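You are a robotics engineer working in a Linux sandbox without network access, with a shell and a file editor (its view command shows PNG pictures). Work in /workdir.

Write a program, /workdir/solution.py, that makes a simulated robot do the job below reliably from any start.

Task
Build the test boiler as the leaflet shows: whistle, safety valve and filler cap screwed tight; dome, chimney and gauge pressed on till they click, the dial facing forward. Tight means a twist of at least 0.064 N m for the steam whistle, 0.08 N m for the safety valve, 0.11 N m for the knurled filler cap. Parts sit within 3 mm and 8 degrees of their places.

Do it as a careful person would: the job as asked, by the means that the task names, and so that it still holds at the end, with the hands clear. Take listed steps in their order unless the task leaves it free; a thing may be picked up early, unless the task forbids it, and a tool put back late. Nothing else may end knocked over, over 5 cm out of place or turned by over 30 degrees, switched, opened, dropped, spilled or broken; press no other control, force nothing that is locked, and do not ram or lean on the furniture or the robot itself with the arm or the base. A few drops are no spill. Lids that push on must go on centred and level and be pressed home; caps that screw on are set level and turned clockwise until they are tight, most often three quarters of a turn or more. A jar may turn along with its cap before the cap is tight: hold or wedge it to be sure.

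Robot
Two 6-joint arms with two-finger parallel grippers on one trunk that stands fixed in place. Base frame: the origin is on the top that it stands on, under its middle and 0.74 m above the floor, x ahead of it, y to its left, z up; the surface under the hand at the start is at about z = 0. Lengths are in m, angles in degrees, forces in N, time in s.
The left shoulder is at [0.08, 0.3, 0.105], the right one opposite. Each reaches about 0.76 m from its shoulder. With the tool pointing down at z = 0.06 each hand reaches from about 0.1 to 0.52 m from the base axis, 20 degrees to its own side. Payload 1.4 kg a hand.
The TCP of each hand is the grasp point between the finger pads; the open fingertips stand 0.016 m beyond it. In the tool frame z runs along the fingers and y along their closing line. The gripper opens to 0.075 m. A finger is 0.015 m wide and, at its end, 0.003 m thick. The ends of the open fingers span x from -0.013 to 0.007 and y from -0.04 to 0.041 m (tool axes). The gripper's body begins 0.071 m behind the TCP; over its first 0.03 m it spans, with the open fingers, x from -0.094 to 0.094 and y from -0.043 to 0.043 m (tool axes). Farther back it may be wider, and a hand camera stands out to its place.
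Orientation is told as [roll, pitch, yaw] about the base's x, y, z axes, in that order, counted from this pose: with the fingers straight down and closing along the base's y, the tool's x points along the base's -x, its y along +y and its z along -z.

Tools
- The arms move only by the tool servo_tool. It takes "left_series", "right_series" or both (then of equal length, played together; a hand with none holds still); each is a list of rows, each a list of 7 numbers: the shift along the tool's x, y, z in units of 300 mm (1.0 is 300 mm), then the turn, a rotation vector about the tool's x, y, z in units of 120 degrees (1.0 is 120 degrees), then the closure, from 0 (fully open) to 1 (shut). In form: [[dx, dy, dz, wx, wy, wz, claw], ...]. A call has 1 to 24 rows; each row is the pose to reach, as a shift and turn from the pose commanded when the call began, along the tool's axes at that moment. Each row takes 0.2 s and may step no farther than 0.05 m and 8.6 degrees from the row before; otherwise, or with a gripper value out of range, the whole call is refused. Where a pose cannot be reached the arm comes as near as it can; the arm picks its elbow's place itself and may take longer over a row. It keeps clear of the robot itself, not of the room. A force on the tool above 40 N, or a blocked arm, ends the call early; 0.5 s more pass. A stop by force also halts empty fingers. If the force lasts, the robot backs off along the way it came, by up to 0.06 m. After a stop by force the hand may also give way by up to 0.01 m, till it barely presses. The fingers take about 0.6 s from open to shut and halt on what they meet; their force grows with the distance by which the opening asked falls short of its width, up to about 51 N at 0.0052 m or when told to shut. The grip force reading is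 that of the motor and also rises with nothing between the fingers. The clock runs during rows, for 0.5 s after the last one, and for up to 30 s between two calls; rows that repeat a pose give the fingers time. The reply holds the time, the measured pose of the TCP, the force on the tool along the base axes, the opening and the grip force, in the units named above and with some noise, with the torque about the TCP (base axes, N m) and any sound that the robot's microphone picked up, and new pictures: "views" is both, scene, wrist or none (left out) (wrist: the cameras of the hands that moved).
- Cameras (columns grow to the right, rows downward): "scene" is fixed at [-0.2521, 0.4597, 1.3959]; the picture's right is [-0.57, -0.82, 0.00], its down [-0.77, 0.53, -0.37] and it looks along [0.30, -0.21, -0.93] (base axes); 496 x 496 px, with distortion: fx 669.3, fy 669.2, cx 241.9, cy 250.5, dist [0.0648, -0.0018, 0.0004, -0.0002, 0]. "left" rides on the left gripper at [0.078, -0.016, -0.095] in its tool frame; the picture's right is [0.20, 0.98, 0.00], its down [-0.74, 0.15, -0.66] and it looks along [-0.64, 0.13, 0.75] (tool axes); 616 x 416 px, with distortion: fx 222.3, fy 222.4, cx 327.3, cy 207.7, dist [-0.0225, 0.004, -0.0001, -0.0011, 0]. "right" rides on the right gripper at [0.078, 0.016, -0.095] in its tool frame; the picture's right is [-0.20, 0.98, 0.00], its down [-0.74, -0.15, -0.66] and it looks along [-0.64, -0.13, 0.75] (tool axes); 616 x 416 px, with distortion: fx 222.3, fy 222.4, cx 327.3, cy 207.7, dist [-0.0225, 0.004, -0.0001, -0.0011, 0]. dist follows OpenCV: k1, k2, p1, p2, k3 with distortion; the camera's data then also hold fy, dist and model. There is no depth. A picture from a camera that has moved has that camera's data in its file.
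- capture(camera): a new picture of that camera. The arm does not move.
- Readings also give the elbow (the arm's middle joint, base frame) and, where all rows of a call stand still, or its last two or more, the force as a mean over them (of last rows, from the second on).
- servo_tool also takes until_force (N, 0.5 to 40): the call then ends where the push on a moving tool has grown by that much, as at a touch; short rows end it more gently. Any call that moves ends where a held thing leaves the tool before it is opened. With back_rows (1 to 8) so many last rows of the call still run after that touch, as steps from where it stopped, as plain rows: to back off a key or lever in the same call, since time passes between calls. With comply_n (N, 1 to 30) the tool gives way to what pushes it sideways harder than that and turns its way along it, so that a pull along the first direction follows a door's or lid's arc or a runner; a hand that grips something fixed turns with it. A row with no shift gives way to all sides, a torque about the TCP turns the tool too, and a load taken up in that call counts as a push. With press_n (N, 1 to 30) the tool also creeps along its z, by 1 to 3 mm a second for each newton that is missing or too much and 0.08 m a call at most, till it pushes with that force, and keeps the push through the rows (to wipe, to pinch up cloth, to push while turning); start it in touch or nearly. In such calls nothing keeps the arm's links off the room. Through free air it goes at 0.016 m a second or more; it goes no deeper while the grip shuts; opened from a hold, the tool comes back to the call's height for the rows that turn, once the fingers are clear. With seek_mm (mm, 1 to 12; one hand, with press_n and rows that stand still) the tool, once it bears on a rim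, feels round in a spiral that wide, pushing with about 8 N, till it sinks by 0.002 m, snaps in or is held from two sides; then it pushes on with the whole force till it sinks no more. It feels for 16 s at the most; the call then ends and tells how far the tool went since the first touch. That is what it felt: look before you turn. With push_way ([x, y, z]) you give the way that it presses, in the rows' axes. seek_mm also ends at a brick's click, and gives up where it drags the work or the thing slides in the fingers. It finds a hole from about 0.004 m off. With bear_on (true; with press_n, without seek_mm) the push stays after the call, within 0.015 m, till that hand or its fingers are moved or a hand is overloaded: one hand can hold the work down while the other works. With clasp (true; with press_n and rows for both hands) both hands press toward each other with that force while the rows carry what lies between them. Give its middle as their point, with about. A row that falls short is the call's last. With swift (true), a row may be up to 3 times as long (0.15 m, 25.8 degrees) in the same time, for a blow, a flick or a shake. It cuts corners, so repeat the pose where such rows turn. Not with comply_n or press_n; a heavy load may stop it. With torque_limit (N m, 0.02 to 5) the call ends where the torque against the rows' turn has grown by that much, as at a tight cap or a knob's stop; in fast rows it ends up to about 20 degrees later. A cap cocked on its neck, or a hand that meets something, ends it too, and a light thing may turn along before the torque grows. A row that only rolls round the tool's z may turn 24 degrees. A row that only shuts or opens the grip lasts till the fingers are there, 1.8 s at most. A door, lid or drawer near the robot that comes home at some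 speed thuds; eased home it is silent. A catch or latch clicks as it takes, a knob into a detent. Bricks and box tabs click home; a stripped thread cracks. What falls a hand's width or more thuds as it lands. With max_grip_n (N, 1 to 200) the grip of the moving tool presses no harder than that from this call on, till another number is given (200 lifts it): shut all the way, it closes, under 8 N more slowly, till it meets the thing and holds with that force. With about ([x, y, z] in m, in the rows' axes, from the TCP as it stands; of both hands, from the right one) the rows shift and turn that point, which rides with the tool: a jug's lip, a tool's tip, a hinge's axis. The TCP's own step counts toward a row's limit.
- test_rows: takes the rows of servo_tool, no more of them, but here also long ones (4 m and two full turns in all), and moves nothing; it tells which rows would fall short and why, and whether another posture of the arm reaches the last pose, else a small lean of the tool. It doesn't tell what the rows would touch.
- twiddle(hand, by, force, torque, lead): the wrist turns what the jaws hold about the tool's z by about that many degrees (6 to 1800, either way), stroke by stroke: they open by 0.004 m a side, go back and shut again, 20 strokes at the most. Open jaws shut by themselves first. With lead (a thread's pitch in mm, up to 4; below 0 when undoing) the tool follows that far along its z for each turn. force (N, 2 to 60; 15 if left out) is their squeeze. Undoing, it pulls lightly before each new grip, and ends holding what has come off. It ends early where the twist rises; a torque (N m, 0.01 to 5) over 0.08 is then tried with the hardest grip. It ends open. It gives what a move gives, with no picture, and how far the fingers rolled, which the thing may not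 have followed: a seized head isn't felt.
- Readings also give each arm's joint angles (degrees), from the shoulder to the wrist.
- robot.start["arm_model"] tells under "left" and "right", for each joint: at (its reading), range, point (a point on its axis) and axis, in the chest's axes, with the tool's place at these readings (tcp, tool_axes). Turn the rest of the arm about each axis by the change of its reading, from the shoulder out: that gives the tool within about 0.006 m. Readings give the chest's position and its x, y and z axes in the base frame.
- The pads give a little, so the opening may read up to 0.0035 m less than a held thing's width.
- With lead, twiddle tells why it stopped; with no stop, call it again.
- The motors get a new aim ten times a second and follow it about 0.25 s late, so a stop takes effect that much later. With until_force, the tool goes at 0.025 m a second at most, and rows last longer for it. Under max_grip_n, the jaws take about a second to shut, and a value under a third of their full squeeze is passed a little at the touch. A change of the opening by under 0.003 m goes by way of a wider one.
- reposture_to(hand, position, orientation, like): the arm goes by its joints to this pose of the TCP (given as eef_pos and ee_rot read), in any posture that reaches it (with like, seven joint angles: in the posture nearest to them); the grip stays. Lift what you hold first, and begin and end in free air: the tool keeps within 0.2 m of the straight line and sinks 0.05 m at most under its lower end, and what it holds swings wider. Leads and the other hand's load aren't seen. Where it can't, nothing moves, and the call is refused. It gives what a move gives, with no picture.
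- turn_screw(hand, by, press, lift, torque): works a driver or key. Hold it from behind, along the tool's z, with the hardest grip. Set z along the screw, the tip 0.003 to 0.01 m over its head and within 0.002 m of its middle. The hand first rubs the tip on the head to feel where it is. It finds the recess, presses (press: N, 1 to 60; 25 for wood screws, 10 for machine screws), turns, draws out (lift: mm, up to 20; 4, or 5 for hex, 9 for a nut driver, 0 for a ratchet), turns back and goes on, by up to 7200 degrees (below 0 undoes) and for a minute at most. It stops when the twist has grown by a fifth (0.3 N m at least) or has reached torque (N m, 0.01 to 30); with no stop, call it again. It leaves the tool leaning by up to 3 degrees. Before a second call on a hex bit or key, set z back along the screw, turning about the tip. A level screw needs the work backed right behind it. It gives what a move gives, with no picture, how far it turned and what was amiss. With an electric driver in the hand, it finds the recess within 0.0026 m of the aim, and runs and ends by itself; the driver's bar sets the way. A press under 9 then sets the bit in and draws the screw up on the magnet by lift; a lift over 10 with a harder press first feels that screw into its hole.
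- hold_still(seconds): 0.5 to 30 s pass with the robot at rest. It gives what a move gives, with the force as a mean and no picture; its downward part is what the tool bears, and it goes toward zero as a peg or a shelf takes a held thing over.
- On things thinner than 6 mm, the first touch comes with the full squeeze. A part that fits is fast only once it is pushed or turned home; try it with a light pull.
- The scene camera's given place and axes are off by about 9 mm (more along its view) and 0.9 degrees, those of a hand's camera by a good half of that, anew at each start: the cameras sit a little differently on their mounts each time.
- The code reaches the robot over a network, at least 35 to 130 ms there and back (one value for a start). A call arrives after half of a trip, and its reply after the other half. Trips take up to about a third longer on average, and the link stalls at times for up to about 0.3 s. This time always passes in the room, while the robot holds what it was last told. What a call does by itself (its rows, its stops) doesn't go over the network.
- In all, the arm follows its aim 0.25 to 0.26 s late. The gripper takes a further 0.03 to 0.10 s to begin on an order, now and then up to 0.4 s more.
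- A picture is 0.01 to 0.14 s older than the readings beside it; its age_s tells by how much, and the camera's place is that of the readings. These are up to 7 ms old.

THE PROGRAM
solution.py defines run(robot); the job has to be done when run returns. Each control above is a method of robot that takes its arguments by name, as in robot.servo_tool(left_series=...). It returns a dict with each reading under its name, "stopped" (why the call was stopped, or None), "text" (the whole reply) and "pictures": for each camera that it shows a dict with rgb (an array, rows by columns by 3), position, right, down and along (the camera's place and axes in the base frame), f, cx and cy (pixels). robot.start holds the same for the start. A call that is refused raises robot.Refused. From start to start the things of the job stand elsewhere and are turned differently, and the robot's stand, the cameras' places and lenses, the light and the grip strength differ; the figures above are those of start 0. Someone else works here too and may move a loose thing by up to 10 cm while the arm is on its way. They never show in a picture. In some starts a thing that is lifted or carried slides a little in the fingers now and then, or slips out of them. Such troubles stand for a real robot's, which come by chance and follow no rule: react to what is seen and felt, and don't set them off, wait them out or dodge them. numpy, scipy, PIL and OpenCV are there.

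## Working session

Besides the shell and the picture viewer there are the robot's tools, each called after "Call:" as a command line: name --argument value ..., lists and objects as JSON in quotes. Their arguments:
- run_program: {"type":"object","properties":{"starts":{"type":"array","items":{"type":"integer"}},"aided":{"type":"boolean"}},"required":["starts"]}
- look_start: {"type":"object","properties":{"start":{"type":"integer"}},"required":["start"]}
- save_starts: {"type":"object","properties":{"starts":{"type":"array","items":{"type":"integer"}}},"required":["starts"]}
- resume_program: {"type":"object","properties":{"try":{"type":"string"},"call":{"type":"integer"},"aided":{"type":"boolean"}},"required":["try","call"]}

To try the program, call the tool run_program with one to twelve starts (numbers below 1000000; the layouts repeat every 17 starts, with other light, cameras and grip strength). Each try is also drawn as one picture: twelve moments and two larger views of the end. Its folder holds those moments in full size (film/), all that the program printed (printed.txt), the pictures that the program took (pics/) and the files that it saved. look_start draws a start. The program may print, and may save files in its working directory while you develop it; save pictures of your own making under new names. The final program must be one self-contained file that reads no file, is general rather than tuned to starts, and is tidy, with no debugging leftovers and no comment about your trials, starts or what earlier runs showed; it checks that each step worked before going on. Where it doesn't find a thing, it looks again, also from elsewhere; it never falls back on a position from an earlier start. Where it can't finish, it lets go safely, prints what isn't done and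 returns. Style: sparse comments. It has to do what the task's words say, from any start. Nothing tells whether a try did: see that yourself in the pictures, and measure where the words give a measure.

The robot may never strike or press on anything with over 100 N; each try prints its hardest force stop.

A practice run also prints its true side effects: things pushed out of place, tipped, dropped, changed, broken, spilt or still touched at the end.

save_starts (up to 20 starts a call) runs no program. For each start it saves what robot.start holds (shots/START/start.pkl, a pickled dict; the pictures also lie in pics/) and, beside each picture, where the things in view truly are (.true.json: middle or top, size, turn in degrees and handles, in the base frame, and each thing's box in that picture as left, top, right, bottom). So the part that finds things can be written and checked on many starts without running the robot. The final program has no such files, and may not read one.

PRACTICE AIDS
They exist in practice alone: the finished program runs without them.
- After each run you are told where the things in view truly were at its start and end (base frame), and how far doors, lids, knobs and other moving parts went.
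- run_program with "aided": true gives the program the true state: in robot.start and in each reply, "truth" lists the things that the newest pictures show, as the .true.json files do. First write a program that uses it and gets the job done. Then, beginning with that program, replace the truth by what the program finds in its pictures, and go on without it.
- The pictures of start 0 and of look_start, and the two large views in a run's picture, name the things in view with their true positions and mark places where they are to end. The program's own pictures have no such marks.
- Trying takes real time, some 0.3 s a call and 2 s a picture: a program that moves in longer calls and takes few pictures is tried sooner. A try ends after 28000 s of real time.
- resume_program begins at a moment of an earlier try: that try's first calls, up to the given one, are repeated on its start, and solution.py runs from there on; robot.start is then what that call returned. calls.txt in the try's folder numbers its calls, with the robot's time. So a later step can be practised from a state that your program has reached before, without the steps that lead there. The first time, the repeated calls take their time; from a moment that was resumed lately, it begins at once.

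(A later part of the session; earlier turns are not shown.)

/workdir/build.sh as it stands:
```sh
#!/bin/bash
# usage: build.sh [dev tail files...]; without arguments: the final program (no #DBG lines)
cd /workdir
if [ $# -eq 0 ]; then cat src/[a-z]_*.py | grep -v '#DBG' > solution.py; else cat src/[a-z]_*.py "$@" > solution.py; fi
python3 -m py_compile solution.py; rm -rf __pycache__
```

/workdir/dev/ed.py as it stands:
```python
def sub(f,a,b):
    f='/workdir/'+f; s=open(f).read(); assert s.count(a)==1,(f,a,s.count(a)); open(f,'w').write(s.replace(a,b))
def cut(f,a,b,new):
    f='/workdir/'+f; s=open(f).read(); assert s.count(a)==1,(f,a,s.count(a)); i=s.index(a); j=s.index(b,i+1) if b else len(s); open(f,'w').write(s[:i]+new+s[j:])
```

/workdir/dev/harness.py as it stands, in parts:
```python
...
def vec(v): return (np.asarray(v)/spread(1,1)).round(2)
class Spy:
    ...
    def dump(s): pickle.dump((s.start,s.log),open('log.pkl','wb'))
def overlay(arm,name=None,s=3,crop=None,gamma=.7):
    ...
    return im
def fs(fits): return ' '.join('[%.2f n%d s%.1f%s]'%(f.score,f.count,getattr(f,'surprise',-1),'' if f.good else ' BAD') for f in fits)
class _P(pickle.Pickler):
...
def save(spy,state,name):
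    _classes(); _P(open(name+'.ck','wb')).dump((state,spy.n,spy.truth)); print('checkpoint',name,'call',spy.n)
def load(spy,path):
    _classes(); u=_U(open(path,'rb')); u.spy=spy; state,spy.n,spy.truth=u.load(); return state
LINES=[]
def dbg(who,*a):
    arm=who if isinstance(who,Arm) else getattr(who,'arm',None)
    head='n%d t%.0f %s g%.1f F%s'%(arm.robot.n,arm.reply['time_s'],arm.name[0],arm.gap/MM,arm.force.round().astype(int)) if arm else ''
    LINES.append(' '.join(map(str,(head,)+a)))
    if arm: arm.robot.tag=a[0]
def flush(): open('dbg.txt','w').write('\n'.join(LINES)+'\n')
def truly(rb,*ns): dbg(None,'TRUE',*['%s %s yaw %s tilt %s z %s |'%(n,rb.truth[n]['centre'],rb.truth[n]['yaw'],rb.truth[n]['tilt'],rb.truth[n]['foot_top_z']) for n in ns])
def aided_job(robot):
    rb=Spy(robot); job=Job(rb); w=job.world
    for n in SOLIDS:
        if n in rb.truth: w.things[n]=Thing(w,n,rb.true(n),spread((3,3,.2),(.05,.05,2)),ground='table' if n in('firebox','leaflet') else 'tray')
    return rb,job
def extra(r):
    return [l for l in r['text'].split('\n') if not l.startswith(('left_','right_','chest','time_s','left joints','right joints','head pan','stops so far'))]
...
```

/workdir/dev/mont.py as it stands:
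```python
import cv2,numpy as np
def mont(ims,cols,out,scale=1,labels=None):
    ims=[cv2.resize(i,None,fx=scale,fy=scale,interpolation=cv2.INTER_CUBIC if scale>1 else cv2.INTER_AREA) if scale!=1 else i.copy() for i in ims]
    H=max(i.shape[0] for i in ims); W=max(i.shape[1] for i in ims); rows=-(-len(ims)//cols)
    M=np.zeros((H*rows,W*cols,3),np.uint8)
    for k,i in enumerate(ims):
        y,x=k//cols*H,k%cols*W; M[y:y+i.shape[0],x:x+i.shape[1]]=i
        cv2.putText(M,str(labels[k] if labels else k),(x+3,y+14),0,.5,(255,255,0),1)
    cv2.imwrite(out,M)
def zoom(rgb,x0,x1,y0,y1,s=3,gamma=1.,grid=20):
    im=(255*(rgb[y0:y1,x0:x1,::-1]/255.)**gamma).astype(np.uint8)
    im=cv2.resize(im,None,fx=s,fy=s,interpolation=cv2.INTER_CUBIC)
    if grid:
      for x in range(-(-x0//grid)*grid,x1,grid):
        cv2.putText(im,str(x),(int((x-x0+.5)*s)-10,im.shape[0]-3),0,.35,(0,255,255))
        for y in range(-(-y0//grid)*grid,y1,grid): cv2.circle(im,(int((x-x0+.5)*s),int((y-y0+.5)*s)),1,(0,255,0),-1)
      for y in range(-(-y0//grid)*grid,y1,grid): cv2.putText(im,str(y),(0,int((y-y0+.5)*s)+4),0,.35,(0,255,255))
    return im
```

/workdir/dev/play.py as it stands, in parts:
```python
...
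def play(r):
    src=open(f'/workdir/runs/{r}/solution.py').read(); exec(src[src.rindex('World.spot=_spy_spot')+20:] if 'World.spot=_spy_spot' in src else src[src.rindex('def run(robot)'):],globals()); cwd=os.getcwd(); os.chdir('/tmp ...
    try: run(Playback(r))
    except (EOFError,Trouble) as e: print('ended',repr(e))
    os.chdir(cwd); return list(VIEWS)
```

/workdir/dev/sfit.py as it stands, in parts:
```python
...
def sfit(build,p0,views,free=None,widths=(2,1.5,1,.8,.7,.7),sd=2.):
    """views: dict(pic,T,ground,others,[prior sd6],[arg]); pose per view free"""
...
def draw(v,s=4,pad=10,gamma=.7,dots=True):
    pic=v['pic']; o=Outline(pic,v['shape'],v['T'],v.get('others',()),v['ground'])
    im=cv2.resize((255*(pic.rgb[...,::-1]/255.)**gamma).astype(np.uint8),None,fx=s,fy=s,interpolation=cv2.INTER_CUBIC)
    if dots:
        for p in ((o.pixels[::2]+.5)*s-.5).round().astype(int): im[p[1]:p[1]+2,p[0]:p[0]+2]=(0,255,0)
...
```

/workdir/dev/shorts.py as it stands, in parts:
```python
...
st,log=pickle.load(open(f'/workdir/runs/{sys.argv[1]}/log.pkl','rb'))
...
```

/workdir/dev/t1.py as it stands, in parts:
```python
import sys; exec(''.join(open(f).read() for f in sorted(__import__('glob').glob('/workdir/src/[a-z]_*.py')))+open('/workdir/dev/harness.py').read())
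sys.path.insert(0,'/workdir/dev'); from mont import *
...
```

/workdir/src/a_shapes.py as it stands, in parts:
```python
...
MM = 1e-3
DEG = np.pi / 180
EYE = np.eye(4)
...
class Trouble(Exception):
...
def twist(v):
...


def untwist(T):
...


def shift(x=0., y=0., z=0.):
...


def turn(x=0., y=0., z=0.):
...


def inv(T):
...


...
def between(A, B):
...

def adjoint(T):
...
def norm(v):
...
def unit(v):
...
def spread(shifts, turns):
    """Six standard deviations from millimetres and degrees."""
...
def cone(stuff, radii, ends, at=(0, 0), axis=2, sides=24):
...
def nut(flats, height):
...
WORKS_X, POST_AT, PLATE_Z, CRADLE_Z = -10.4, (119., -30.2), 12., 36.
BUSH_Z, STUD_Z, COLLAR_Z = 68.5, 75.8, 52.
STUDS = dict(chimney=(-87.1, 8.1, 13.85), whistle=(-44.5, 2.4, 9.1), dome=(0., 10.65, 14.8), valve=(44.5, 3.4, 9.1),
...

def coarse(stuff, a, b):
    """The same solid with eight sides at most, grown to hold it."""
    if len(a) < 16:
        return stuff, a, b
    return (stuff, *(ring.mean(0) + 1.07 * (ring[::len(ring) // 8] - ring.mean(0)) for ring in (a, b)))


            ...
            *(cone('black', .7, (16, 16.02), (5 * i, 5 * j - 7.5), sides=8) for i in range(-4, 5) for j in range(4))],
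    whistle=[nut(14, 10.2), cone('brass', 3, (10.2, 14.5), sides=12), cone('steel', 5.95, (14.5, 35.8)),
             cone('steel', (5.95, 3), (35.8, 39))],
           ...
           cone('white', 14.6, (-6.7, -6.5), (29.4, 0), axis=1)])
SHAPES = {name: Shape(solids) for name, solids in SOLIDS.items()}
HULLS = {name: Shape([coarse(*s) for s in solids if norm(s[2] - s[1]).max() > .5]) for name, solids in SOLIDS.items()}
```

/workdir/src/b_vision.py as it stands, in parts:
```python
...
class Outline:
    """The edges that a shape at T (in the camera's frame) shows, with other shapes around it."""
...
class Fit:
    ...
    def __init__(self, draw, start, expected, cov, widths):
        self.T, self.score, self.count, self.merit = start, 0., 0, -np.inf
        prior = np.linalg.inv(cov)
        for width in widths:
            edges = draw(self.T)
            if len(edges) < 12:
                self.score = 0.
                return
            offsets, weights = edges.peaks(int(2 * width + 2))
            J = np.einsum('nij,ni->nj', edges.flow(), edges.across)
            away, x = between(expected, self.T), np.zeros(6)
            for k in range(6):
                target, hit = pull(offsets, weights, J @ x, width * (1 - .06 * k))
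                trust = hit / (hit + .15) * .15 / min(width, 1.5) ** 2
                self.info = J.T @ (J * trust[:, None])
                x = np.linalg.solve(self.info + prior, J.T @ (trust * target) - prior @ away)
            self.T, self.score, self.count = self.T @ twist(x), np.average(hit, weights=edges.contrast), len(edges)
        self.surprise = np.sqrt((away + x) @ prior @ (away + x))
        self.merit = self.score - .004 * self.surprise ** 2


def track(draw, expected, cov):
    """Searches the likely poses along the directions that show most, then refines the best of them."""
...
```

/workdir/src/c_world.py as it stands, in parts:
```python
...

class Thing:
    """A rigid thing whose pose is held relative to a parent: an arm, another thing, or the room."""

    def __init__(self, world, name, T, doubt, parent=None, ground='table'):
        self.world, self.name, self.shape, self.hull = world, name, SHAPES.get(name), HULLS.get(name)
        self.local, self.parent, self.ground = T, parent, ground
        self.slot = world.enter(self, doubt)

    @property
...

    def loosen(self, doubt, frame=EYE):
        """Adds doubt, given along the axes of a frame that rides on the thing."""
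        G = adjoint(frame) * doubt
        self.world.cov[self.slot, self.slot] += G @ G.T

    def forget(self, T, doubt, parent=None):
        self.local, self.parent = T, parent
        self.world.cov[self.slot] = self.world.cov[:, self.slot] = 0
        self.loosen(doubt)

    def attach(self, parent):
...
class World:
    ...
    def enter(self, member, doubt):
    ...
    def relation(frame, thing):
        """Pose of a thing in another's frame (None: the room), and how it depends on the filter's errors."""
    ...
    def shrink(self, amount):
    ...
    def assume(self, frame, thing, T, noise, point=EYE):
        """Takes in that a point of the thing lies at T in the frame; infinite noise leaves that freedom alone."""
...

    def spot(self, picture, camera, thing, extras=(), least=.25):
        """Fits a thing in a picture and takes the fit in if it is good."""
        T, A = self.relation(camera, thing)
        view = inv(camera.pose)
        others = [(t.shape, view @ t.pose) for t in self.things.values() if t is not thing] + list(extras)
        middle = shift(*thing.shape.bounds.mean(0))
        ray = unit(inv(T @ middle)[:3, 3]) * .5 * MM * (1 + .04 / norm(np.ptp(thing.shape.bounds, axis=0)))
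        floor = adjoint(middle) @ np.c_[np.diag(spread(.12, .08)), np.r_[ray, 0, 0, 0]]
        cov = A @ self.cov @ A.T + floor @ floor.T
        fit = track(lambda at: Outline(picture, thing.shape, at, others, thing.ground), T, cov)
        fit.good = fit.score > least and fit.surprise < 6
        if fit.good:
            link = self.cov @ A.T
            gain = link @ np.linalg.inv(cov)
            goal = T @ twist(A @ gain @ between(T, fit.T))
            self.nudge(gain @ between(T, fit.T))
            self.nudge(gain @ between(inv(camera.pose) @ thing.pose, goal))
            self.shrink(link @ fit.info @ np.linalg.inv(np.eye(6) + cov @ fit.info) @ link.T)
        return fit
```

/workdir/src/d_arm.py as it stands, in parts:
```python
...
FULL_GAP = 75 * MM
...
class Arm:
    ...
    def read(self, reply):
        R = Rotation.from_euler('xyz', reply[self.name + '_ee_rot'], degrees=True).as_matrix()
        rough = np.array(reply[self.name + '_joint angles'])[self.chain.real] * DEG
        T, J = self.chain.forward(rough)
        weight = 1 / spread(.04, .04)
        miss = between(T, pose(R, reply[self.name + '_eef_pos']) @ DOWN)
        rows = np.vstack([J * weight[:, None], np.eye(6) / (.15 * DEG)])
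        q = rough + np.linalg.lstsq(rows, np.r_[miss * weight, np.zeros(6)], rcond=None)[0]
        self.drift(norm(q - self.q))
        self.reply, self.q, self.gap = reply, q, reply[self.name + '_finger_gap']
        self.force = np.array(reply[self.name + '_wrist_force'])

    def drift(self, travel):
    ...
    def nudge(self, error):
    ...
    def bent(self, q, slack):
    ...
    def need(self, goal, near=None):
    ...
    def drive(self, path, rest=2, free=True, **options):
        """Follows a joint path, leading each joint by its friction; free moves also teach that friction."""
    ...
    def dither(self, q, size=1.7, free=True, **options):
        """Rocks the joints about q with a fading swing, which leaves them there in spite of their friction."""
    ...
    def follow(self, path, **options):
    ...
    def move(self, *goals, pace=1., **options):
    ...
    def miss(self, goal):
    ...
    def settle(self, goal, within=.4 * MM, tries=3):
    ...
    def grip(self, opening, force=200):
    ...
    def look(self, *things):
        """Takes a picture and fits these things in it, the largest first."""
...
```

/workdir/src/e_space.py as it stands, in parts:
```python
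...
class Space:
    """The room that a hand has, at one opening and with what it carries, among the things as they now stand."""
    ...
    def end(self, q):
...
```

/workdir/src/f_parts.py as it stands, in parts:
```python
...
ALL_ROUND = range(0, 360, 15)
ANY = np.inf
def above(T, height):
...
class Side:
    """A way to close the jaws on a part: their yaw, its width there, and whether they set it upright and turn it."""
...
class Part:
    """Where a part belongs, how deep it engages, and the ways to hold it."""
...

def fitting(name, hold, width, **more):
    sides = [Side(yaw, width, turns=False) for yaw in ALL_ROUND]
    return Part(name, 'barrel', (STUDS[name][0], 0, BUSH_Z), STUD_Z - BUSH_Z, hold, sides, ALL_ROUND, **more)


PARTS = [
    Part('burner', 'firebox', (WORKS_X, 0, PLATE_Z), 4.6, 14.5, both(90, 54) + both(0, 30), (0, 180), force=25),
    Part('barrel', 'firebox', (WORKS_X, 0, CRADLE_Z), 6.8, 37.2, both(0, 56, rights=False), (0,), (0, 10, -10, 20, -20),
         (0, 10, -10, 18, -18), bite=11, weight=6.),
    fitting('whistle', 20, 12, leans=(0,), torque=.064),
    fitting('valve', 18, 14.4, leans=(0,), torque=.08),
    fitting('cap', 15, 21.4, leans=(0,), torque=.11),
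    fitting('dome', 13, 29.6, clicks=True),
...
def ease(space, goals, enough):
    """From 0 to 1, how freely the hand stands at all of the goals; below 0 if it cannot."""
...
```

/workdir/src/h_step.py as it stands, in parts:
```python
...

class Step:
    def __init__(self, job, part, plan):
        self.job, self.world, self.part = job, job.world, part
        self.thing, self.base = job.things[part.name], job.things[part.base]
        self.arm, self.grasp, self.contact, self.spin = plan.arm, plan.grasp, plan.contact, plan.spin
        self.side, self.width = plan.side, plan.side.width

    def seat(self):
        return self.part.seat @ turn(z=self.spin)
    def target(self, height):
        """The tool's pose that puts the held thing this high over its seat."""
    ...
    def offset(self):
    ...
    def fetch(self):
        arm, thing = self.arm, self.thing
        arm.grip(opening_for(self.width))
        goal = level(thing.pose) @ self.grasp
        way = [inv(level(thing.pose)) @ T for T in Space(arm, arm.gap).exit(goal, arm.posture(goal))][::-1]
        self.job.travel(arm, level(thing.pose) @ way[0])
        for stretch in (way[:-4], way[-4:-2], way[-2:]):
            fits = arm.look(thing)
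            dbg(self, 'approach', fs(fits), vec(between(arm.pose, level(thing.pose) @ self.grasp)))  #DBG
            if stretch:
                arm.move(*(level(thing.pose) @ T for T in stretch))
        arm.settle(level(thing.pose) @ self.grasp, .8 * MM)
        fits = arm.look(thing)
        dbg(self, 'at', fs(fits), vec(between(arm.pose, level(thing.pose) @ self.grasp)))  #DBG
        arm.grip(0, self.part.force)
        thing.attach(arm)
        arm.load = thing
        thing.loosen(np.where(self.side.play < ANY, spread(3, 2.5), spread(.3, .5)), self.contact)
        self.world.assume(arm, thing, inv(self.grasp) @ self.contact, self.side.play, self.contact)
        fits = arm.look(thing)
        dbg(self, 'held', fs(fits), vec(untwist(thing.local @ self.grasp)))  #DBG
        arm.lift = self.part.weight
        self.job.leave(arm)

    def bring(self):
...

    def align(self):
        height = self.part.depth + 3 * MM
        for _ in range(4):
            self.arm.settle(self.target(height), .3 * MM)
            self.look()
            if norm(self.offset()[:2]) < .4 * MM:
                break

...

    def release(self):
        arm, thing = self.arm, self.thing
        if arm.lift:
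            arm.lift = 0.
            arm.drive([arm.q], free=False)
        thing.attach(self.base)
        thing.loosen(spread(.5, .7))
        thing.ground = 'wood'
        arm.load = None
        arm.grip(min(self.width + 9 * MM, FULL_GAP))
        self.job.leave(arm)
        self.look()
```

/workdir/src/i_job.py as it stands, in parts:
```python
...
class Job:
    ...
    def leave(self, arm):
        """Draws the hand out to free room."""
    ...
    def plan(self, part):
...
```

View /workdir/v/a.png

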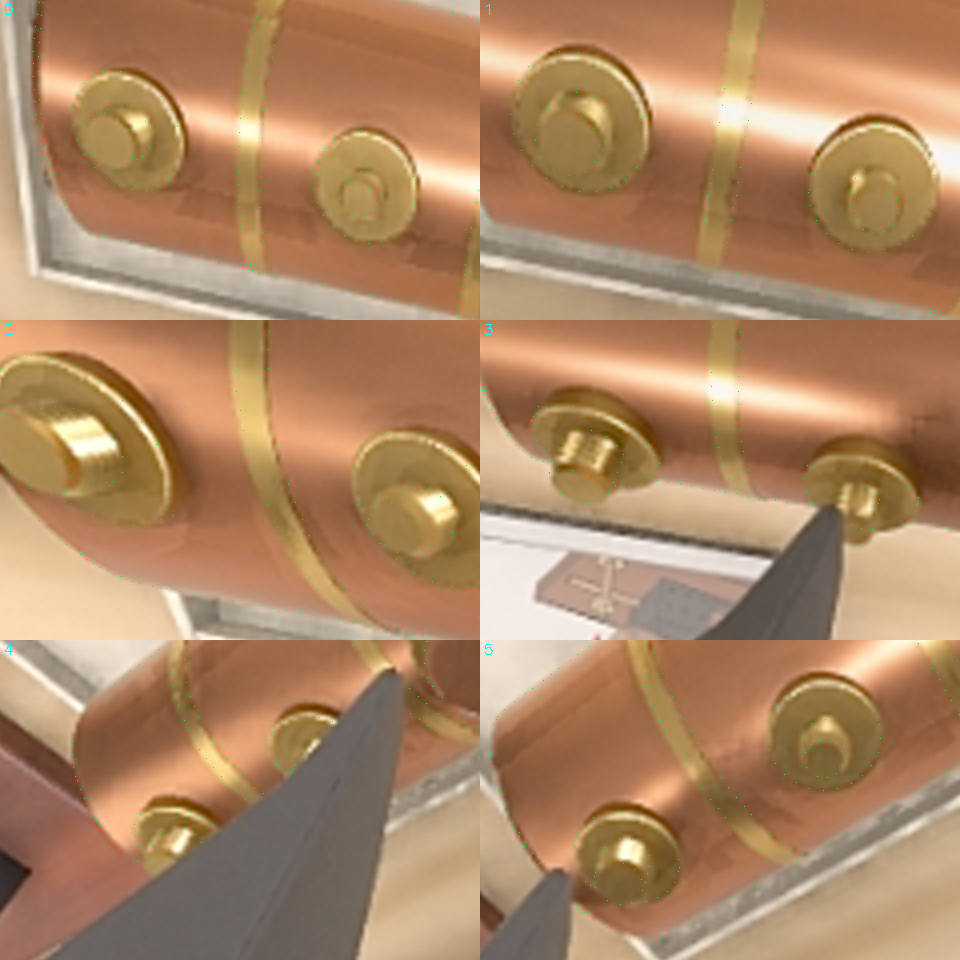

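```bash
cd /workdir; cat > dev/r2.py <<'EOF'
exec(open('/workdir/dev/play.py').read())
V=play('018_start17')
from mont import mont
B=dict(
whistle=(lambda p:[nut(p.f,p.h1),cone('brass',p.r1,(p.h1,p.h2),sides=12),cone('steel',p.r2,(p.h2,p.h3)),cone('steel',(p.r2,p.r3),(p.h3,39))],dict(f=14,h1=10.2,r1=3,h2=14.5,r2=5.95,h3=35.8,r3=3)),
valve=(lambda p:[nut(p.f,p.h1),cone('brass',p.r1,(p.h1,p.h2)),cone('black',p.r2,(p.h2,p.h3),sides=12),cone('red',p.r3,(p.h3,p.h4))],dict(f=15.6,h1=10.7,r1=7.2,h2=16.2,r2=4.8,h3=28,r3=7,h4=32)),
cap=(lambda p:[nut(p.f,p.h1),cone('brass',p.r1,(p.h1,p.h2))],dict(f=18.3,h1=9.6,r1=10.7,h2=19)),
dome=(lambda p:[cone('brass',p.r1,(0,p.h1)),cone('brass',(p.r1,p.r2),(p.h1,p.h2)),cone('brass',(p.r2,p.r3),(p.h2,28))],dict(r1=14.8,h1=17.4,r2=13.1,h2=22.5,r3=7)),
chimney=(lambda p:[cone('black',p.r1,(0,p.h1)),cone('black',(p.r1,p.r2),(p.h1,p.h2)),cone('black',p.r2,(p.h2,p.h3)),cone('copper',(p.r3,p.r4),(p.h3,p.h4)),cone('black',p.r5,(p.h4,p.h4+.02))],dict(r1=13.9,h1=.9,r2=10.8,h2=3.9,h3=64,r3=11.1,r4=13.9,h4=72,r5=8)),
gauge=(lambda p:[nut(p.f,p.h1),cone('brass',p.r1,(p.h1,15),sides=12),cone('brass',p.r2,(p.y0,p.y1),(p.z,0),axis=1),cone('white',p.r3,(p.y0-.2,p.y0),(p.z,0),axis=1)],dict(f=15.5,h1=10.2,r1=3,r2=15.4,y0=-6.5,y1=5.4,z=29.4,r3=14.6)))
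ims=[]
for n,(b,p0) in B.items():
    vs=[v for v in V if v['name']==n and v['score']>.25]
    for v in vs: v['T']=v['Tf']; v['prior']=spread(.6,(.5,.5,3))
    print(n,len(vs)); sfit(b,p0,vs,sd=1.5)
    vs.sort(key=lambda v:v['T'][2,3])
    for v in vs[:5]:
        im=draw(v,5,6); k=200/max(im.shape[:2]); ims.append(cv2.resize(im,None,fx=k,fy=k,interpolation=cv2.INTER_AREA))
mont(ims,5,'/workdir/v/a.png')
st=pickle.load(open('/workdir/runs/018_start17/log.pkl','rb'))[0]
for t in st['truth']: print(t['name'],t.get('size'))
EOF
cd dev; python3 r2.py
```

```text
whistle 12
f=14.01, h1=10.54(0.3), r1=3.00(1.5), h2=13.98(0.3), r2=5.90, h3=35.68, r3=3.05
scores [0.41 0.42 0.45 0.52 0.52 0.45 0.57 0.56 0.51 0.5  0.55 0.45]
valve 12
f=14.62, h1=11.05(0.4), r1=6.97, h2=16.31(0.4), r2=4.53, h3=29.64(0.4), r3=7.01, h4=31.51(0.3)
scores [0.56 0.51 0.56 0.49 0.51 0.54 0.52 0.56 0.49 0.58 0.78 0.54]
cap 8
f=16.36(0.5), h1=4.86(0.6), r1=10.68, h2=19.65(0.4)
scores [0.57 0.49 0.51 0.38 0.57 0.63 0.52 0.53]
dome 13
r1=14.84, h1=16.68(0.5), r2=13.68, h2=21.05(0.3), r3=7.03
scores [0.58 0.63 0.65 0.69 0.7  0.64 0.69 0.7  0.64 0.56 0.66 0.64 0.62]
chimney 12
r1=13.94, h1=0.49, r2=10.83, h2=2.61(0.3), h3=63.15(0.3), r3=10.94, r4=14.02, h4=71.66, r5=8.02
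scores [0.69 0.68 0.68 0.7  0.67 0.71 0.77 0.67 0.75 0.73 0.67 0.68]
gauge 10
f=16.00, h1=10.75(0.3), r1=3.00(1.5), r2=15.27, y0=-6.24, y1=5.53, z=29.05(0.3), r3=14.95
scores [0.56 0.55 0.61 0.6  0.64 0.64 0.6  0.65 0.65 0.57]
ceramic burner [0.054, 0.03, 0.016]
copper boiler barrel [0.21, 0.057, 0.076]
steam whistle [0.014, 0.016, 0.039]
safety valve [0.016, 0.018, 0.032]
knurled filler cap [0.022, 0.022, 0.019]
brass steam dome [0.03, 0.03, 0.028]
black chimney [0.028, 0.028, 0.072]
pressure gauge [0.032, 0.018, 0.045]
boiler leaflet [0.42, 0.193, 0.265]
boiler firebox [0.27, 0.104, 0.06]
shallow cream tray [0.27, 0.17, 0.013]
shallow white tray [0.22, 0.17, 0.013]
yellow duster None
blue sock None
```

View /workdir/v/a.png

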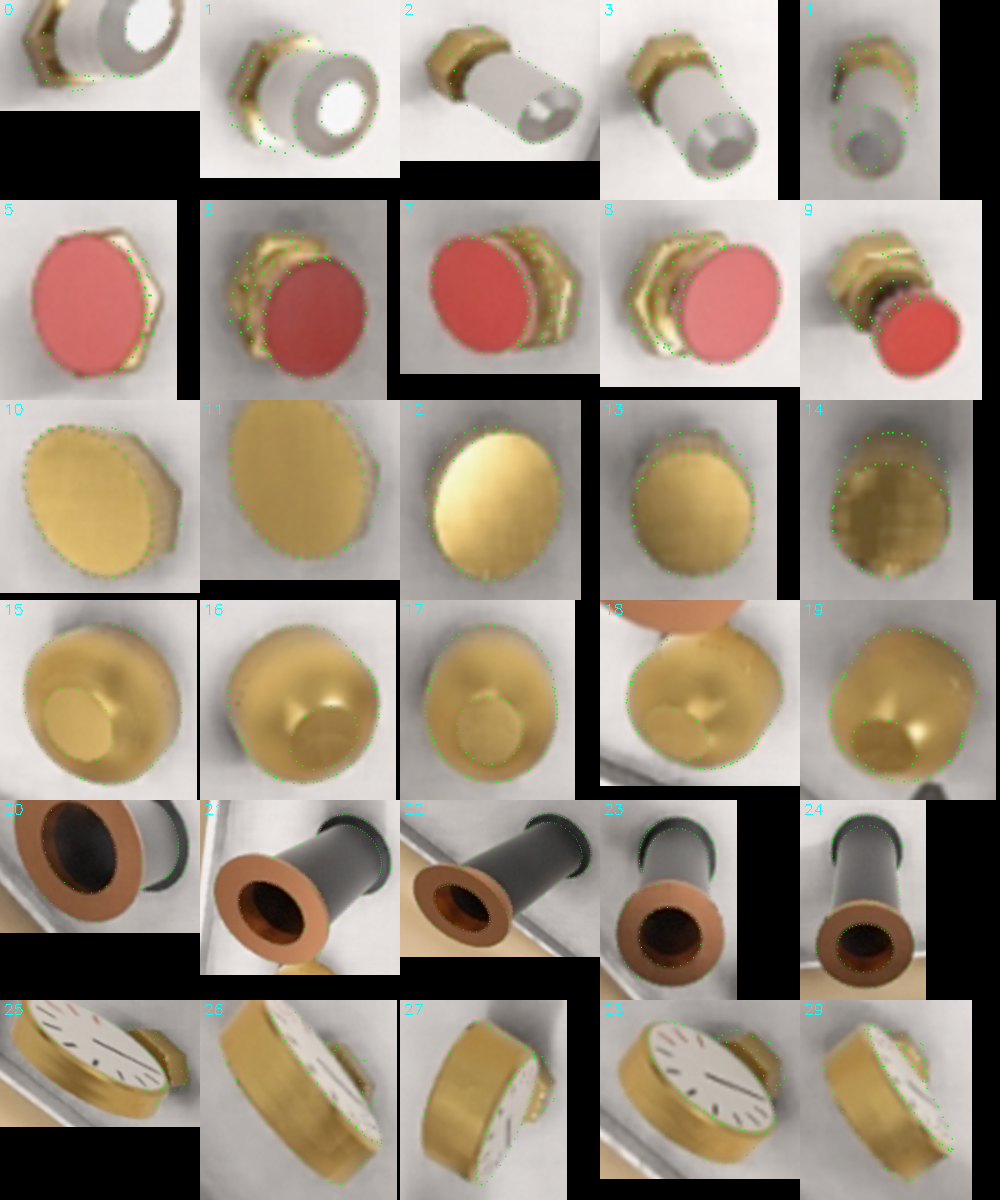

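```bash
cd /workdir; cat > /tmp/e.py <<'EOF'
exec(open('/workdir/dev/ed.py').read())
f='src/a_shapes.py'
cut(f,'BUSH_Z, STUD_Z, COLLAR_Z =','def coarse','''BUSH_Z, STUD_Z, COLLAR_Z = 68., 76.1, 52.
# Place along the barrel, radius of the stud and radius of its bush.
STUDS = dict(chimney=(-87.1, 8., 13.7), whistle=(-44.5, 2.5, 9.3), dome=(0., 10.6, 14.8), valve=(44.5, 3.05, 9.3),
             cap=(87.1, 4.1, 9.3))


''')
cut(f,"    whistle=[nut(14, 10.2)","SHAPES = ",'''    whistle=[nut(14, 10.5), cone('brass', 3, (10.5, 14), sides=12), cone('steel', 5.9, (14, 35.7)),
             cone('steel', (5.9, 3), (35.7, 39))],
    valve=[nut(15.4, 11), cone('brass', 7, (11, 16.3)), cone('black', 4.5, (16.3, 29.4), sides=12),
           cone('red', 7, (29.4, 31.8))],
    cap=[nut(17.8, 10), cone('brass', 10.75, (10, 19.2))],
    dome=[cone('brass', 14.85, (0, 16.7)), cone('brass', (14.85, 13.6), (16.7, 21.2)), cone('brass', (13.6, 7), (21.2, 28))],
    chimney=[cone('black', 13.95, (0, .6)), cone('black', (13.95, 10.85), (.6, 2.8)), cone('black', 10.85, (2.8, 63.3)),
             cone('copper', (10.95, 14), (63.3, 71.8)), cone('black', 8, (71.8, 71.82))],
    gauge=[nut(16, 10.7), cone('brass', 3, (10.7, 15), sides=12), cone('brass', 15.4, (-6.2, 5.6), (29.1, 0), axis=1),
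           cone('white', 14.8, (-6.4, -6.2), (29.1, 0), axis=1)])
''')
f='src/c_world.py'
cut(f,"    def spot(self",None,'''    def match(self, picture, camera, thing, extras, jolt=None):
        """Fits a thing in a picture; with a jolt, as if it had that much more doubt."""
        T, A = self.relation(camera, thing)
        view = inv(camera.pose)
        others = [(t.shape, view @ t.pose) for t in self.things.values() if t is not thing] + list(extras)
        middle = shift(*thing.shape.bounds.mean(0))
        ray = unit(inv(T @ middle)[:3, 3]) * .5 * MM * (1 + .04 / norm(np.ptp(thing.shape.bounds, axis=0)))
        floor = adjoint(middle) @ np.c_[np.diag(spread(.12, .08)), np.r_[ray, 0, 0, 0]]
        cov = A @ self.cov @ A.T + floor @ floor.T + (0 if jolt is None else jolt)
        fit = track(lambda at: Outline(picture, thing.shape, at, others, thing.ground), T, cov)
        fit.cov, fit.jolt, fit.good = cov, jolt, fit.score > .25 and fit.surprise < 6
        return fit

    def accept(self, camera, thing, fit):
        if fit.jolt is not None:
            self.cov[thing.slot, thing.slot] += fit.jolt
        T, A = self.relation(camera, thing)
        link = self.cov @ A.T
        gain = link @ np.linalg.inv(fit.cov)
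        goal = T @ twist(A @ gain @ between(T, fit.T))
        self.nudge(gain @ between(T, fit.T))
        self.nudge(gain @ between(inv(camera.pose) @ thing.pose, goal))
        self.shrink(link @ fit.info @ np.linalg.inv(np.eye(6) + fit.cov @ fit.info) @ link.T)

    def spot(self, picture, camera, thing, extras=()):
        """Takes in where a picture shows a thing: near its known place, or else after the jolt that it may have had."""
        fit = self.match(picture, camera, thing, extras)
        fit.jolted = False
        if thing.jolt is not None:
            wide = self.match(picture, camera, thing, extras, thing.jolt)
            fit.gain = wide.merit - fit.merit  #DBG
            if wide.good and (wide.merit > fit.merit + .05 or not fit.good):
                wide.gain = fit.gain  #DBG
                fit, wide.jolted = wide, True
        if fit.good and (fit.jolted or not thing.steady):
            self.accept(camera, thing, fit)
        return fit


''')
sub(f,"        self.slot = world.enter(self, doubt)\n","        self.slot, self.jolt, self.steady = world.enter(self, doubt), None, False\n")
cut(f,"    def loosen(self","    def forget",'''    def loosen(self, doubt, frame=EYE):
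        self.world.cov[self.slot, self.slot] += doubts(doubt, frame)

''')
sub(f,"class Thing:",'''def doubts(doubt, frame=EYE):
    """Covariance of a thing's pose from deviations along the axes of a frame that rides on it."""
    G = adjoint(frame) * doubt
    return G @ G.T


class Thing:''')
f='src/b_vision.py'
sub(f,"self.T, self.score, self.count, self.merit = start, 0., 0, -np.inf","self.T, self.score, self.count, self.merit, self.surprise = start, 0., 0, -9., 0.")
f='src/d_arm.py'
sub(f,"        self.force = np.array(reply[self.name + '_wrist_force'])\n","        self.force, self.moment = (np.array(reply[self.name + key]) for key in ('_wrist_force', '_moment'))\n")
f='src/f_parts.py'
cut(f,"def fitting(","PARTS =",'''def fitting(name, hold, width, sinks=0., **more):
    sides = [Side(yaw, width, turns=False) for yaw in ALL_ROUND]
    return Part(name, 'barrel', (STUDS[name][0], 0, BUSH_Z - sinks), STUD_Z - BUSH_Z + sinks, hold, sides, ALL_ROUND, **more)


''')
f='src/h_step.py'
cut(f,"    def align(self)","    def release",'''    def hover(self, aside):
        """Joint angles above and below the rim, which differ at the shoulder alone for a fitting."""
        arm, depth = self.arm, self.part.depth
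        goal = shift(*aside) @ self.target(depth - MM)
        if not (self.part.torque or self.part.clicks):
            return arm.need(above(goal, 4 * MM)), arm.need(above(goal, -3 * MM))
        q = arm.need(goal)
        T, J = arm.bent(q, arm.slack)
        rise = np.eye(6)[1] / (T[2, :3] @ (J[:3, 1] + np.cross(J[3:, 1], self.thing.local[:3, 3])))
        return q + 3.5 * MM * rise, q - 3 * MM * rise

    def align(self, aside):
        arm = self.arm
        for _ in range(4):
            q = self.hover(aside)[0]
            if arm.miss(arm.bent(q, np.zeros(6))[0]) > 3 * MM:
                arm.follow([q])
            arm.dither(q)
            self.look()
            off = between(arm.pose @ self.thing.local, arm.bent(self.hover(aside)[0], np.zeros(6))[0] @ self.thing.local)
            dbg(self, 'align', vec(off))  #DBG
            if norm(off[:2]) < .3 * MM:
                break

    def insert(self):
        """Lowers the part past the rim of its seat; where it lands on the rim, it is lifted and tried a little aside."""
        arm, depth = self.arm, self.part.depth
        for aside in PROBES:
            self.align(aside)
            above_rim, below_rim = self.hover(aside)
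            goal = arm.q + below_rim - above_rim
            arm.drive([arm.q + (goal - arm.q) * k / 4 for k in range(1, 5)], free=False)
            self.look()
            if self.offset()[2] < depth - 2.8 * MM:
                return
            self.world.assume(self.base, self.thing, above(self.seat(), depth - .7 * MM), spread((ANY, ANY, .5), ANY))
            arm.move(self.target(depth + 3 * MM), free=False)
        raise Trouble(f'the {self.part.name} does not go in')

    def lower(self, height):
        self.arm.move(self.target(height), pace=.06, free=False)
        dbg(self, 'lowered', vec(self.offset()))  #DBG
        self.look()

''')
sub(f,"class Step:",'''PROBES = [(r * MM * np.cos(a), r * MM * np.sin(a)) for r, count in ((0, 2), (.8, 4), (1.6, 6))
          for a in np.arange(count) * 2 * np.pi / count]
SLIDE = spread((2, .2, 3), (.3, 5, 3))


class Step:''')
sub(f,"        arm.lift = self.part.weight\n","        thing.jolt, thing.steady = doubts(SLIDE, self.contact), True\n        arm.lift = self.part.weight\n")
sub(f,"        thing.loosen(spread(.5, .7))\n","        thing.loosen(spread(.5, .7))\n        thing.jolt, thing.steady = doubts(spread(3, 3)), False\n")
f='dev/harness.py'
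sub(f,"'' if f.good else ' BAD')","(' g%.2f'%f.gain if hasattr(f,'gain') else '')+(' JOLT' if f.jolted else '')+('' if f.good else ' BAD'))")
EOF
python3 /tmp/e.py; sed -i "s/fitting('whistle', 20, 12, leans/fitting('whistle', 20, 12, .7, leans/; s/fitting('valve', 18, 14.4, leans/fitting('valve', 18, 14, .7, leans/; s/fitting('cap', 15, 21.4, leans/fitting('cap', 15, 22, .7, leans/" src/f_parts.py; grep -n "fitting(" src/f_parts.py
```

```text
43:def fitting(name, hold, width, sinks=0., **more):
52:    fitting('whistle', 20, 12, .7, leans=(0,), torque=.064),
53:    fitting('valve', 18, 14, .7, leans=(0,), torque=.08),
54:    fitting('cap', 15, 22, .7, leans=(0,), torque=.11),
55:    fitting('dome', 13, 29.6, clicks=True),
56:    fitting('chimney', 22, 21.6, clicks=True),
```

```bash
cd /workdir; cat > /tmp/e.py <<'EOF'
exec(open('/workdir/dev/ed.py').read())
f='src/h_step.py'
cut(f,"    def release",None,'''    def astride(self, yaw, height):
        """The tool's pose around the fitting as it stands on its stud."""
        return self.base.pose @ self.part.seat @ shift(z=height) @ turn(z=yaw) @ self.grasp

    def sweep(self):
        """The ends of the widest stroke that the hand has room for."""
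        space = Space(self.arm, self.width + 10 * MM, without=[self.thing])
        ends = [self.spin, self.spin]
        for _ in range(12):
            for k, step in enumerate((-10 * DEG, 10 * DEG)):
                goals = [self.astride(ends[k] + 1.5 * step, height) for height in (0, 5 * MM)]
                if ends[1] - ends[0] < 155 * DEG and ease(space, goals, MM) > 0:
                    ends[k] += step
        return ends

    def stroke(self, angle):
        """Turns the fitting clockwise about its stud and tells the twist that is left at the end."""
        axis, start = self.base.pose @ self.part.seat, self.arm.pose
        turns = np.linspace(0, -angle, int(angle / (7.5 * DEG)) + 2)[1:]
        self.arm.move(*(axis @ shift(z=t * LEAD) @ turn(z=t) @ inv(axis) @ start for t in turns), pace=1.3, free=False)
        return self.arm.moment[2]

    def screw(self):
        """Turns stroke by stroke, till the fingers have twice slipped on it with ample twist."""
        arm, thing = self.arm, self.thing
        self.lower(THREAD - 1.5 * MM)
        (low, high), yaw, turned, twists, firm = self.sweep(), self.spin, 0., [], 0
        dbg(self, 'sweep', low / DEG, yaw / DEG, high / DEG)  #DBG
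        while turned < 7 * 2 * np.pi:
            twists.append(self.stroke(yaw - low))
            turned += yaw - low
            firm = firm + 1 if twists[-1] - np.median(twists[:5]) > 1.6 * self.part.torque else 0
            dbg(self, 'stroke', round(turned / DEG), arm.moment, ((arm.aim - arm.q) / DEG).round(2), firm, extra(arm.reply))  #DBG
            if arm.load:
                self.let_go()
            else:
                arm.grip(self.width + 10 * MM)
            height = max(THREAD - turned * LEAD, 0)
            thing.local = self.part.seat @ shift(z=height) @ turn(z=self.spin - turned)
            if firm == 2:
                return
            yaw = min(low + 45 * DEG, high) if firm else high
            arm.move(*(self.astride(t, height) for t in np.linspace(low, yaw, int((yaw - low) / (7.5 * DEG)) + 2)[1:]), pace=1.3)
            fits = arm.look(self.base)
            dbg(self, 'back', fs(fits), vec(between(arm.pose, self.astride(yaw, height))))  #DBG
            truly(arm.robot, thing.name)  #DBG
            arm.settle(self.astride(yaw, height), 1.6 * MM)
            arm.grip(0, self.part.force)
        raise Trouble(f'the {self.part.name} does not come tight')

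    def press(self):
        """Pushes ever harder till the part clicks."""
        arm = self.arm
        for force in range(4, 37, 4):
            arm.lift = -force
            arm.move(self.target(max(self.offset()[2] - MM, 0)), pace=.06, free=False)
            dbg(self, 'press', force, vec(self.offset()), arm.moment, extra(arm.reply))  #DBG
            if 'click' in arm.reply['text']:
                break
        self.look()

    def let_go(self):
        arm, thing = self.arm, self.thing
        if arm.lift:
            arm.lift = 0.
            arm.drive([arm.q], free=False)
        thing.attach(self.base)
        thing.loosen(spread(.5, .7))
        thing.jolt, thing.steady = doubts(spread(3, 3)), False
        thing.ground = 'wood'
        arm.load = None
        arm.grip(min(self.width + 10 * MM, FULL_GAP))

    def carry_out(self):
        self.fetch()
        truly(self.arm.robot, self.thing.name)  #DBG
        self.bring()
        save(self.arm.robot, (self.job, self), self.thing.name + '_hover')  #DBG
        self.insert()
        truly(self.arm.robot, self.thing.name, self.base.name)  #DBG
        overlay(self.arm, self.thing.name + '_in', 2)  #DBG
        save(self.arm.robot, (self.job, self), self.thing.name + '_in')  #DBG
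        if self.part.torque:
            self.screw()
        else:
            self.press() if self.part.clicks else self.lower(-MM)
            self.let_go()
        self.job.leave(self.arm)
        self.look()
        truly(self.arm.robot, self.thing.name, self.base.name)  #DBG
        overlay(self.arm, self.thing.name + '_done', 2)  #DBG
        save(self.arm.robot, (self.job, self), self.thing.name + '_done')  #DBG


''')
sub(f,"SLIDE =","THREAD, LEAD = 4 * MM, MM / (2 * np.pi)\nSLIDE =")
sub('dev/harness.py',"; print('checkpoint',name,'call',spy.n)","; LINES.append('checkpoint %s call %d'%(name,spy.n))")
EOF
python3 /tmp/e.py; cat > dev/x11.py <<'EOF'
def run(robot):
    t0=time.time(); rb,job=aided_job(robot)
    try:
        for part in PARTS:
            s=job.plan(part); dbg(s,'PLAN',part.name,vec(untwist(s.grasp)),s.spin/DEG,'real %.0f'%(time.time()-t0))
            s.carry_out()
    except Trouble as e: print('trouble',e)
    finally: rb.dump(); flush(); print('real %.0f cpu %.0f'%(time.time()-t0,time.process_time()))
EOF
./build.sh dev/harness.py dev/x11.py
```

```text
(no output)
```

Call:
run_program --starts '[0,5]' --aided true

```text
start 0: the program ran to its end; ended at 566 s after 253 calls; force stops 0; side effects: boiler safety is still touched; picture: runs/024_start0/film.png
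truly, at the start (base frame, m): ceramic burner middle [0.133, 0.445, 0.012], turned -90.0 degrees; copper boiler barrel middle [0.207, 0.495, 0.042], turned -90.0 degrees; steam whistle middle [0.141, -0.021, 0.024], turned -95.0 degrees; safety valve middle [0.136, -0.087, 0.02], turned -95.0 degrees; knurled filler cap middle [0.131, -0.153, 0.014], turned -95.0 degrees; brass steam dome middle [0.217, -0.027, 0.018], turned -95.0 degrees; black chimney middle [0.211, -0.093, 0.04], turned -95.0 degrees; pressure gauge middle [0.206, -0.159, 0.027], turned -95.0 degrees; boiler leaflet middle [0.427, 0.205, 0.133], turned -90.0 degrees; boiler firebox middle [0.185, 0.195, 0.03], turned -90.0 degrees; shallow cream tray middle [0.175, 0.495, 0.007], turned -90.0 degrees; shallow white tray middle [0.174, -0.09, 0.007], turned -95.0 degrees; yellow duster middle [0.562, 0.524, 0.019], its own corners [[0.654, 0.587, 0.015], [0.647, 0.48, 0.003], [0.454, 0.465, 0.005], [0.603, 0.625, 0.015]], 30% lying open; blue sock middle [0.4, 0.669, 0.003], its own corners (two of the hem, then the upper outer ends) [[0.219, 0.713, 0.006], [0.394, 0.585, 0.002], [0.594, 0.684, 0.003], [0.557, 0.75, 0.006]], the middle of its top edge [0.372, 0.681, 0.002], 100% lying open
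truly, at the end (base frame, m): copper boiler barrel middle [0.186, 0.205, 0.074], turned -90.0 degrees; steam whistle middle [0.187, 0.249, 0.123], turned 2.0 degrees; safety valve middle [0.188, 0.16, 0.126], turned -77.0 degrees; knurled filler cap middle [0.13, -0.153, 0.014], turned -95.0 degrees; brass steam dome middle [0.217, -0.027, 0.018], turned -95.0 degrees; black chimney middle [0.211, -0.093, 0.04], turned -95.0 degrees; pressure gauge middle [0.206, -0.159, 0.027], turned -95.0 degrees; boiler firebox middle [0.185, 0.195, 0.03], turned -90.0 degrees; boiler leaflet middle [0.427, 0.205, 0.133], turned -90.0 degrees; shallow white tray middle [0.174, -0.09, 0.007], turned -95.0 degrees; shallow cream tray middle [0.175, 0.495, 0.007], turned -90.0 degrees
trouble the left arm cannot reach its goal
real 959 cpu 92

start 5: the program ran to its end; ended at 38 s after 18 calls; force stops 0; side effects: boiler burner is still touched; picture: runs/024_start5/film.png
truly, at the start (base frame, m): ceramic burner middle [0.135, 0.043, 0.012], turned -92.0 degrees; copper boiler barrel middle [0.211, 0.09, 0.042], turned -92.0 degrees; steam whistle middle [0.167, -0.429, 0.024], turned -112.0 degrees; safety valve middle [0.142, -0.49, 0.02], turned -112.0 degrees; knurled filler cap middle [0.118, -0.551, 0.014], turned -112.0 degrees; brass steam dome middle [0.238, -0.457, 0.018], turned -112.0 degrees; black chimney middle [0.213, -0.518, 0.04], turned -112.0 degrees; pressure gauge middle [0.188, -0.58, 0.027], turned -112.0 degrees; blue sock middle [0.4, 0.269, 0.003], its own corners (two of the hem, then the upper outer ends) [[0.219, 0.313, 0.006], [0.394, 0.185, 0.002], [0.594, 0.284, 0.003], [0.557, 0.35, 0.006]], the middle of its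 top edge [0.372, 0.281, 0.002], 100% lying open; blue sock middle [0.4, 0.386, 0.003], its own corners (two of the hem, then the upper outer ends) [[0.219, 0.43, 0.006], [0.394, 0.302, 0.002], [0.594, 0.401, 0.003], [0.557, 0.467, 0.006]], the middle of its top edge [0.372, 0.398, 0.002], 100% lying open; shallow white tray middle [0.178, -0.504, 0.007], turned -112.0 degrees; yellow duster middle [0.562, 0.124, 0.019], its own corners [[0.654, 0.187, 0.015], [0.647, 0.08, 0.003], [0.454, 0.065, 0.005], [0.603, 0.225, 0.015]], 30% lying open; shallow cream tray middle [0.179, 0.092, 0.007], turned -92.0 degrees; boiler firebox middle [0.185, -0.205, 0.03], turned -90.0 degrees
truly, at the end (base frame, m): ceramic burner middle [0.138, 0.044, 0.03], turned -93.0 degrees; copper boiler barrel middle [0.211, 0.09, 0.042], turned -92.0 degrees; steam whistle middle [0.167, -0.429, 0.024], turned -112.0 degrees; safety valve middle [0.142, -0.49, 0.02], turned -112.0 degrees; knurled filler cap middle [0.118, -0.551, 0.014], turned -112.0 degrees; brass steam dome middle [0.238, -0.457, 0.018], turned -112.0 degrees; black chimney middle [0.213, -0.518, 0.04], turned -112.0 degrees; pressure gauge middle [0.188, -0.58, 0.027], turned -112.0 degrees; shallow cream tray middle [0.179, 0.092, 0.007], turned -92.0 degrees; blue sock middle [0.4, 0.269, 0.003], its own corners (two of the hem, then the upper outer ends) [[0.219, 0.313, 0.006], [0.394, 0.185, 0.002], [0.594, 0.284, 0.003], [0.557, 0.35, 0.006]], the middle of its top edge [0.372, 0.281, 0.002], 100% lying open; blue sock middle [0.4, 0.386, 0.003], its own corners (two of the hem, then the upper outer ends) [[0.219, 0.43, 0.006], [0.394, 0.302, 0.002], [0.594, 0.401, 0.003], [0.557, 0.467, 0.006]], the middle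 of its top edge [0.372, 0.398, 0.002], 100% lying open; yellow duster middle [0.562, 0.124, 0.019], its own corners [[0.654, 0.187, 0.015], [0.647, 0.08, 0.003], [0.454, 0.065, 0.005], [0.603, 0.225, 0.015]], 30% lying open; boiler firebox middle [0.185, -0.205, 0.03], turned -90.0 degrees; boiler leaflet middle [0.442, -0.242, 0.133], turned -92.0 degrees
trouble the right arm finds no way to its goal
real 52 cpu 4
```

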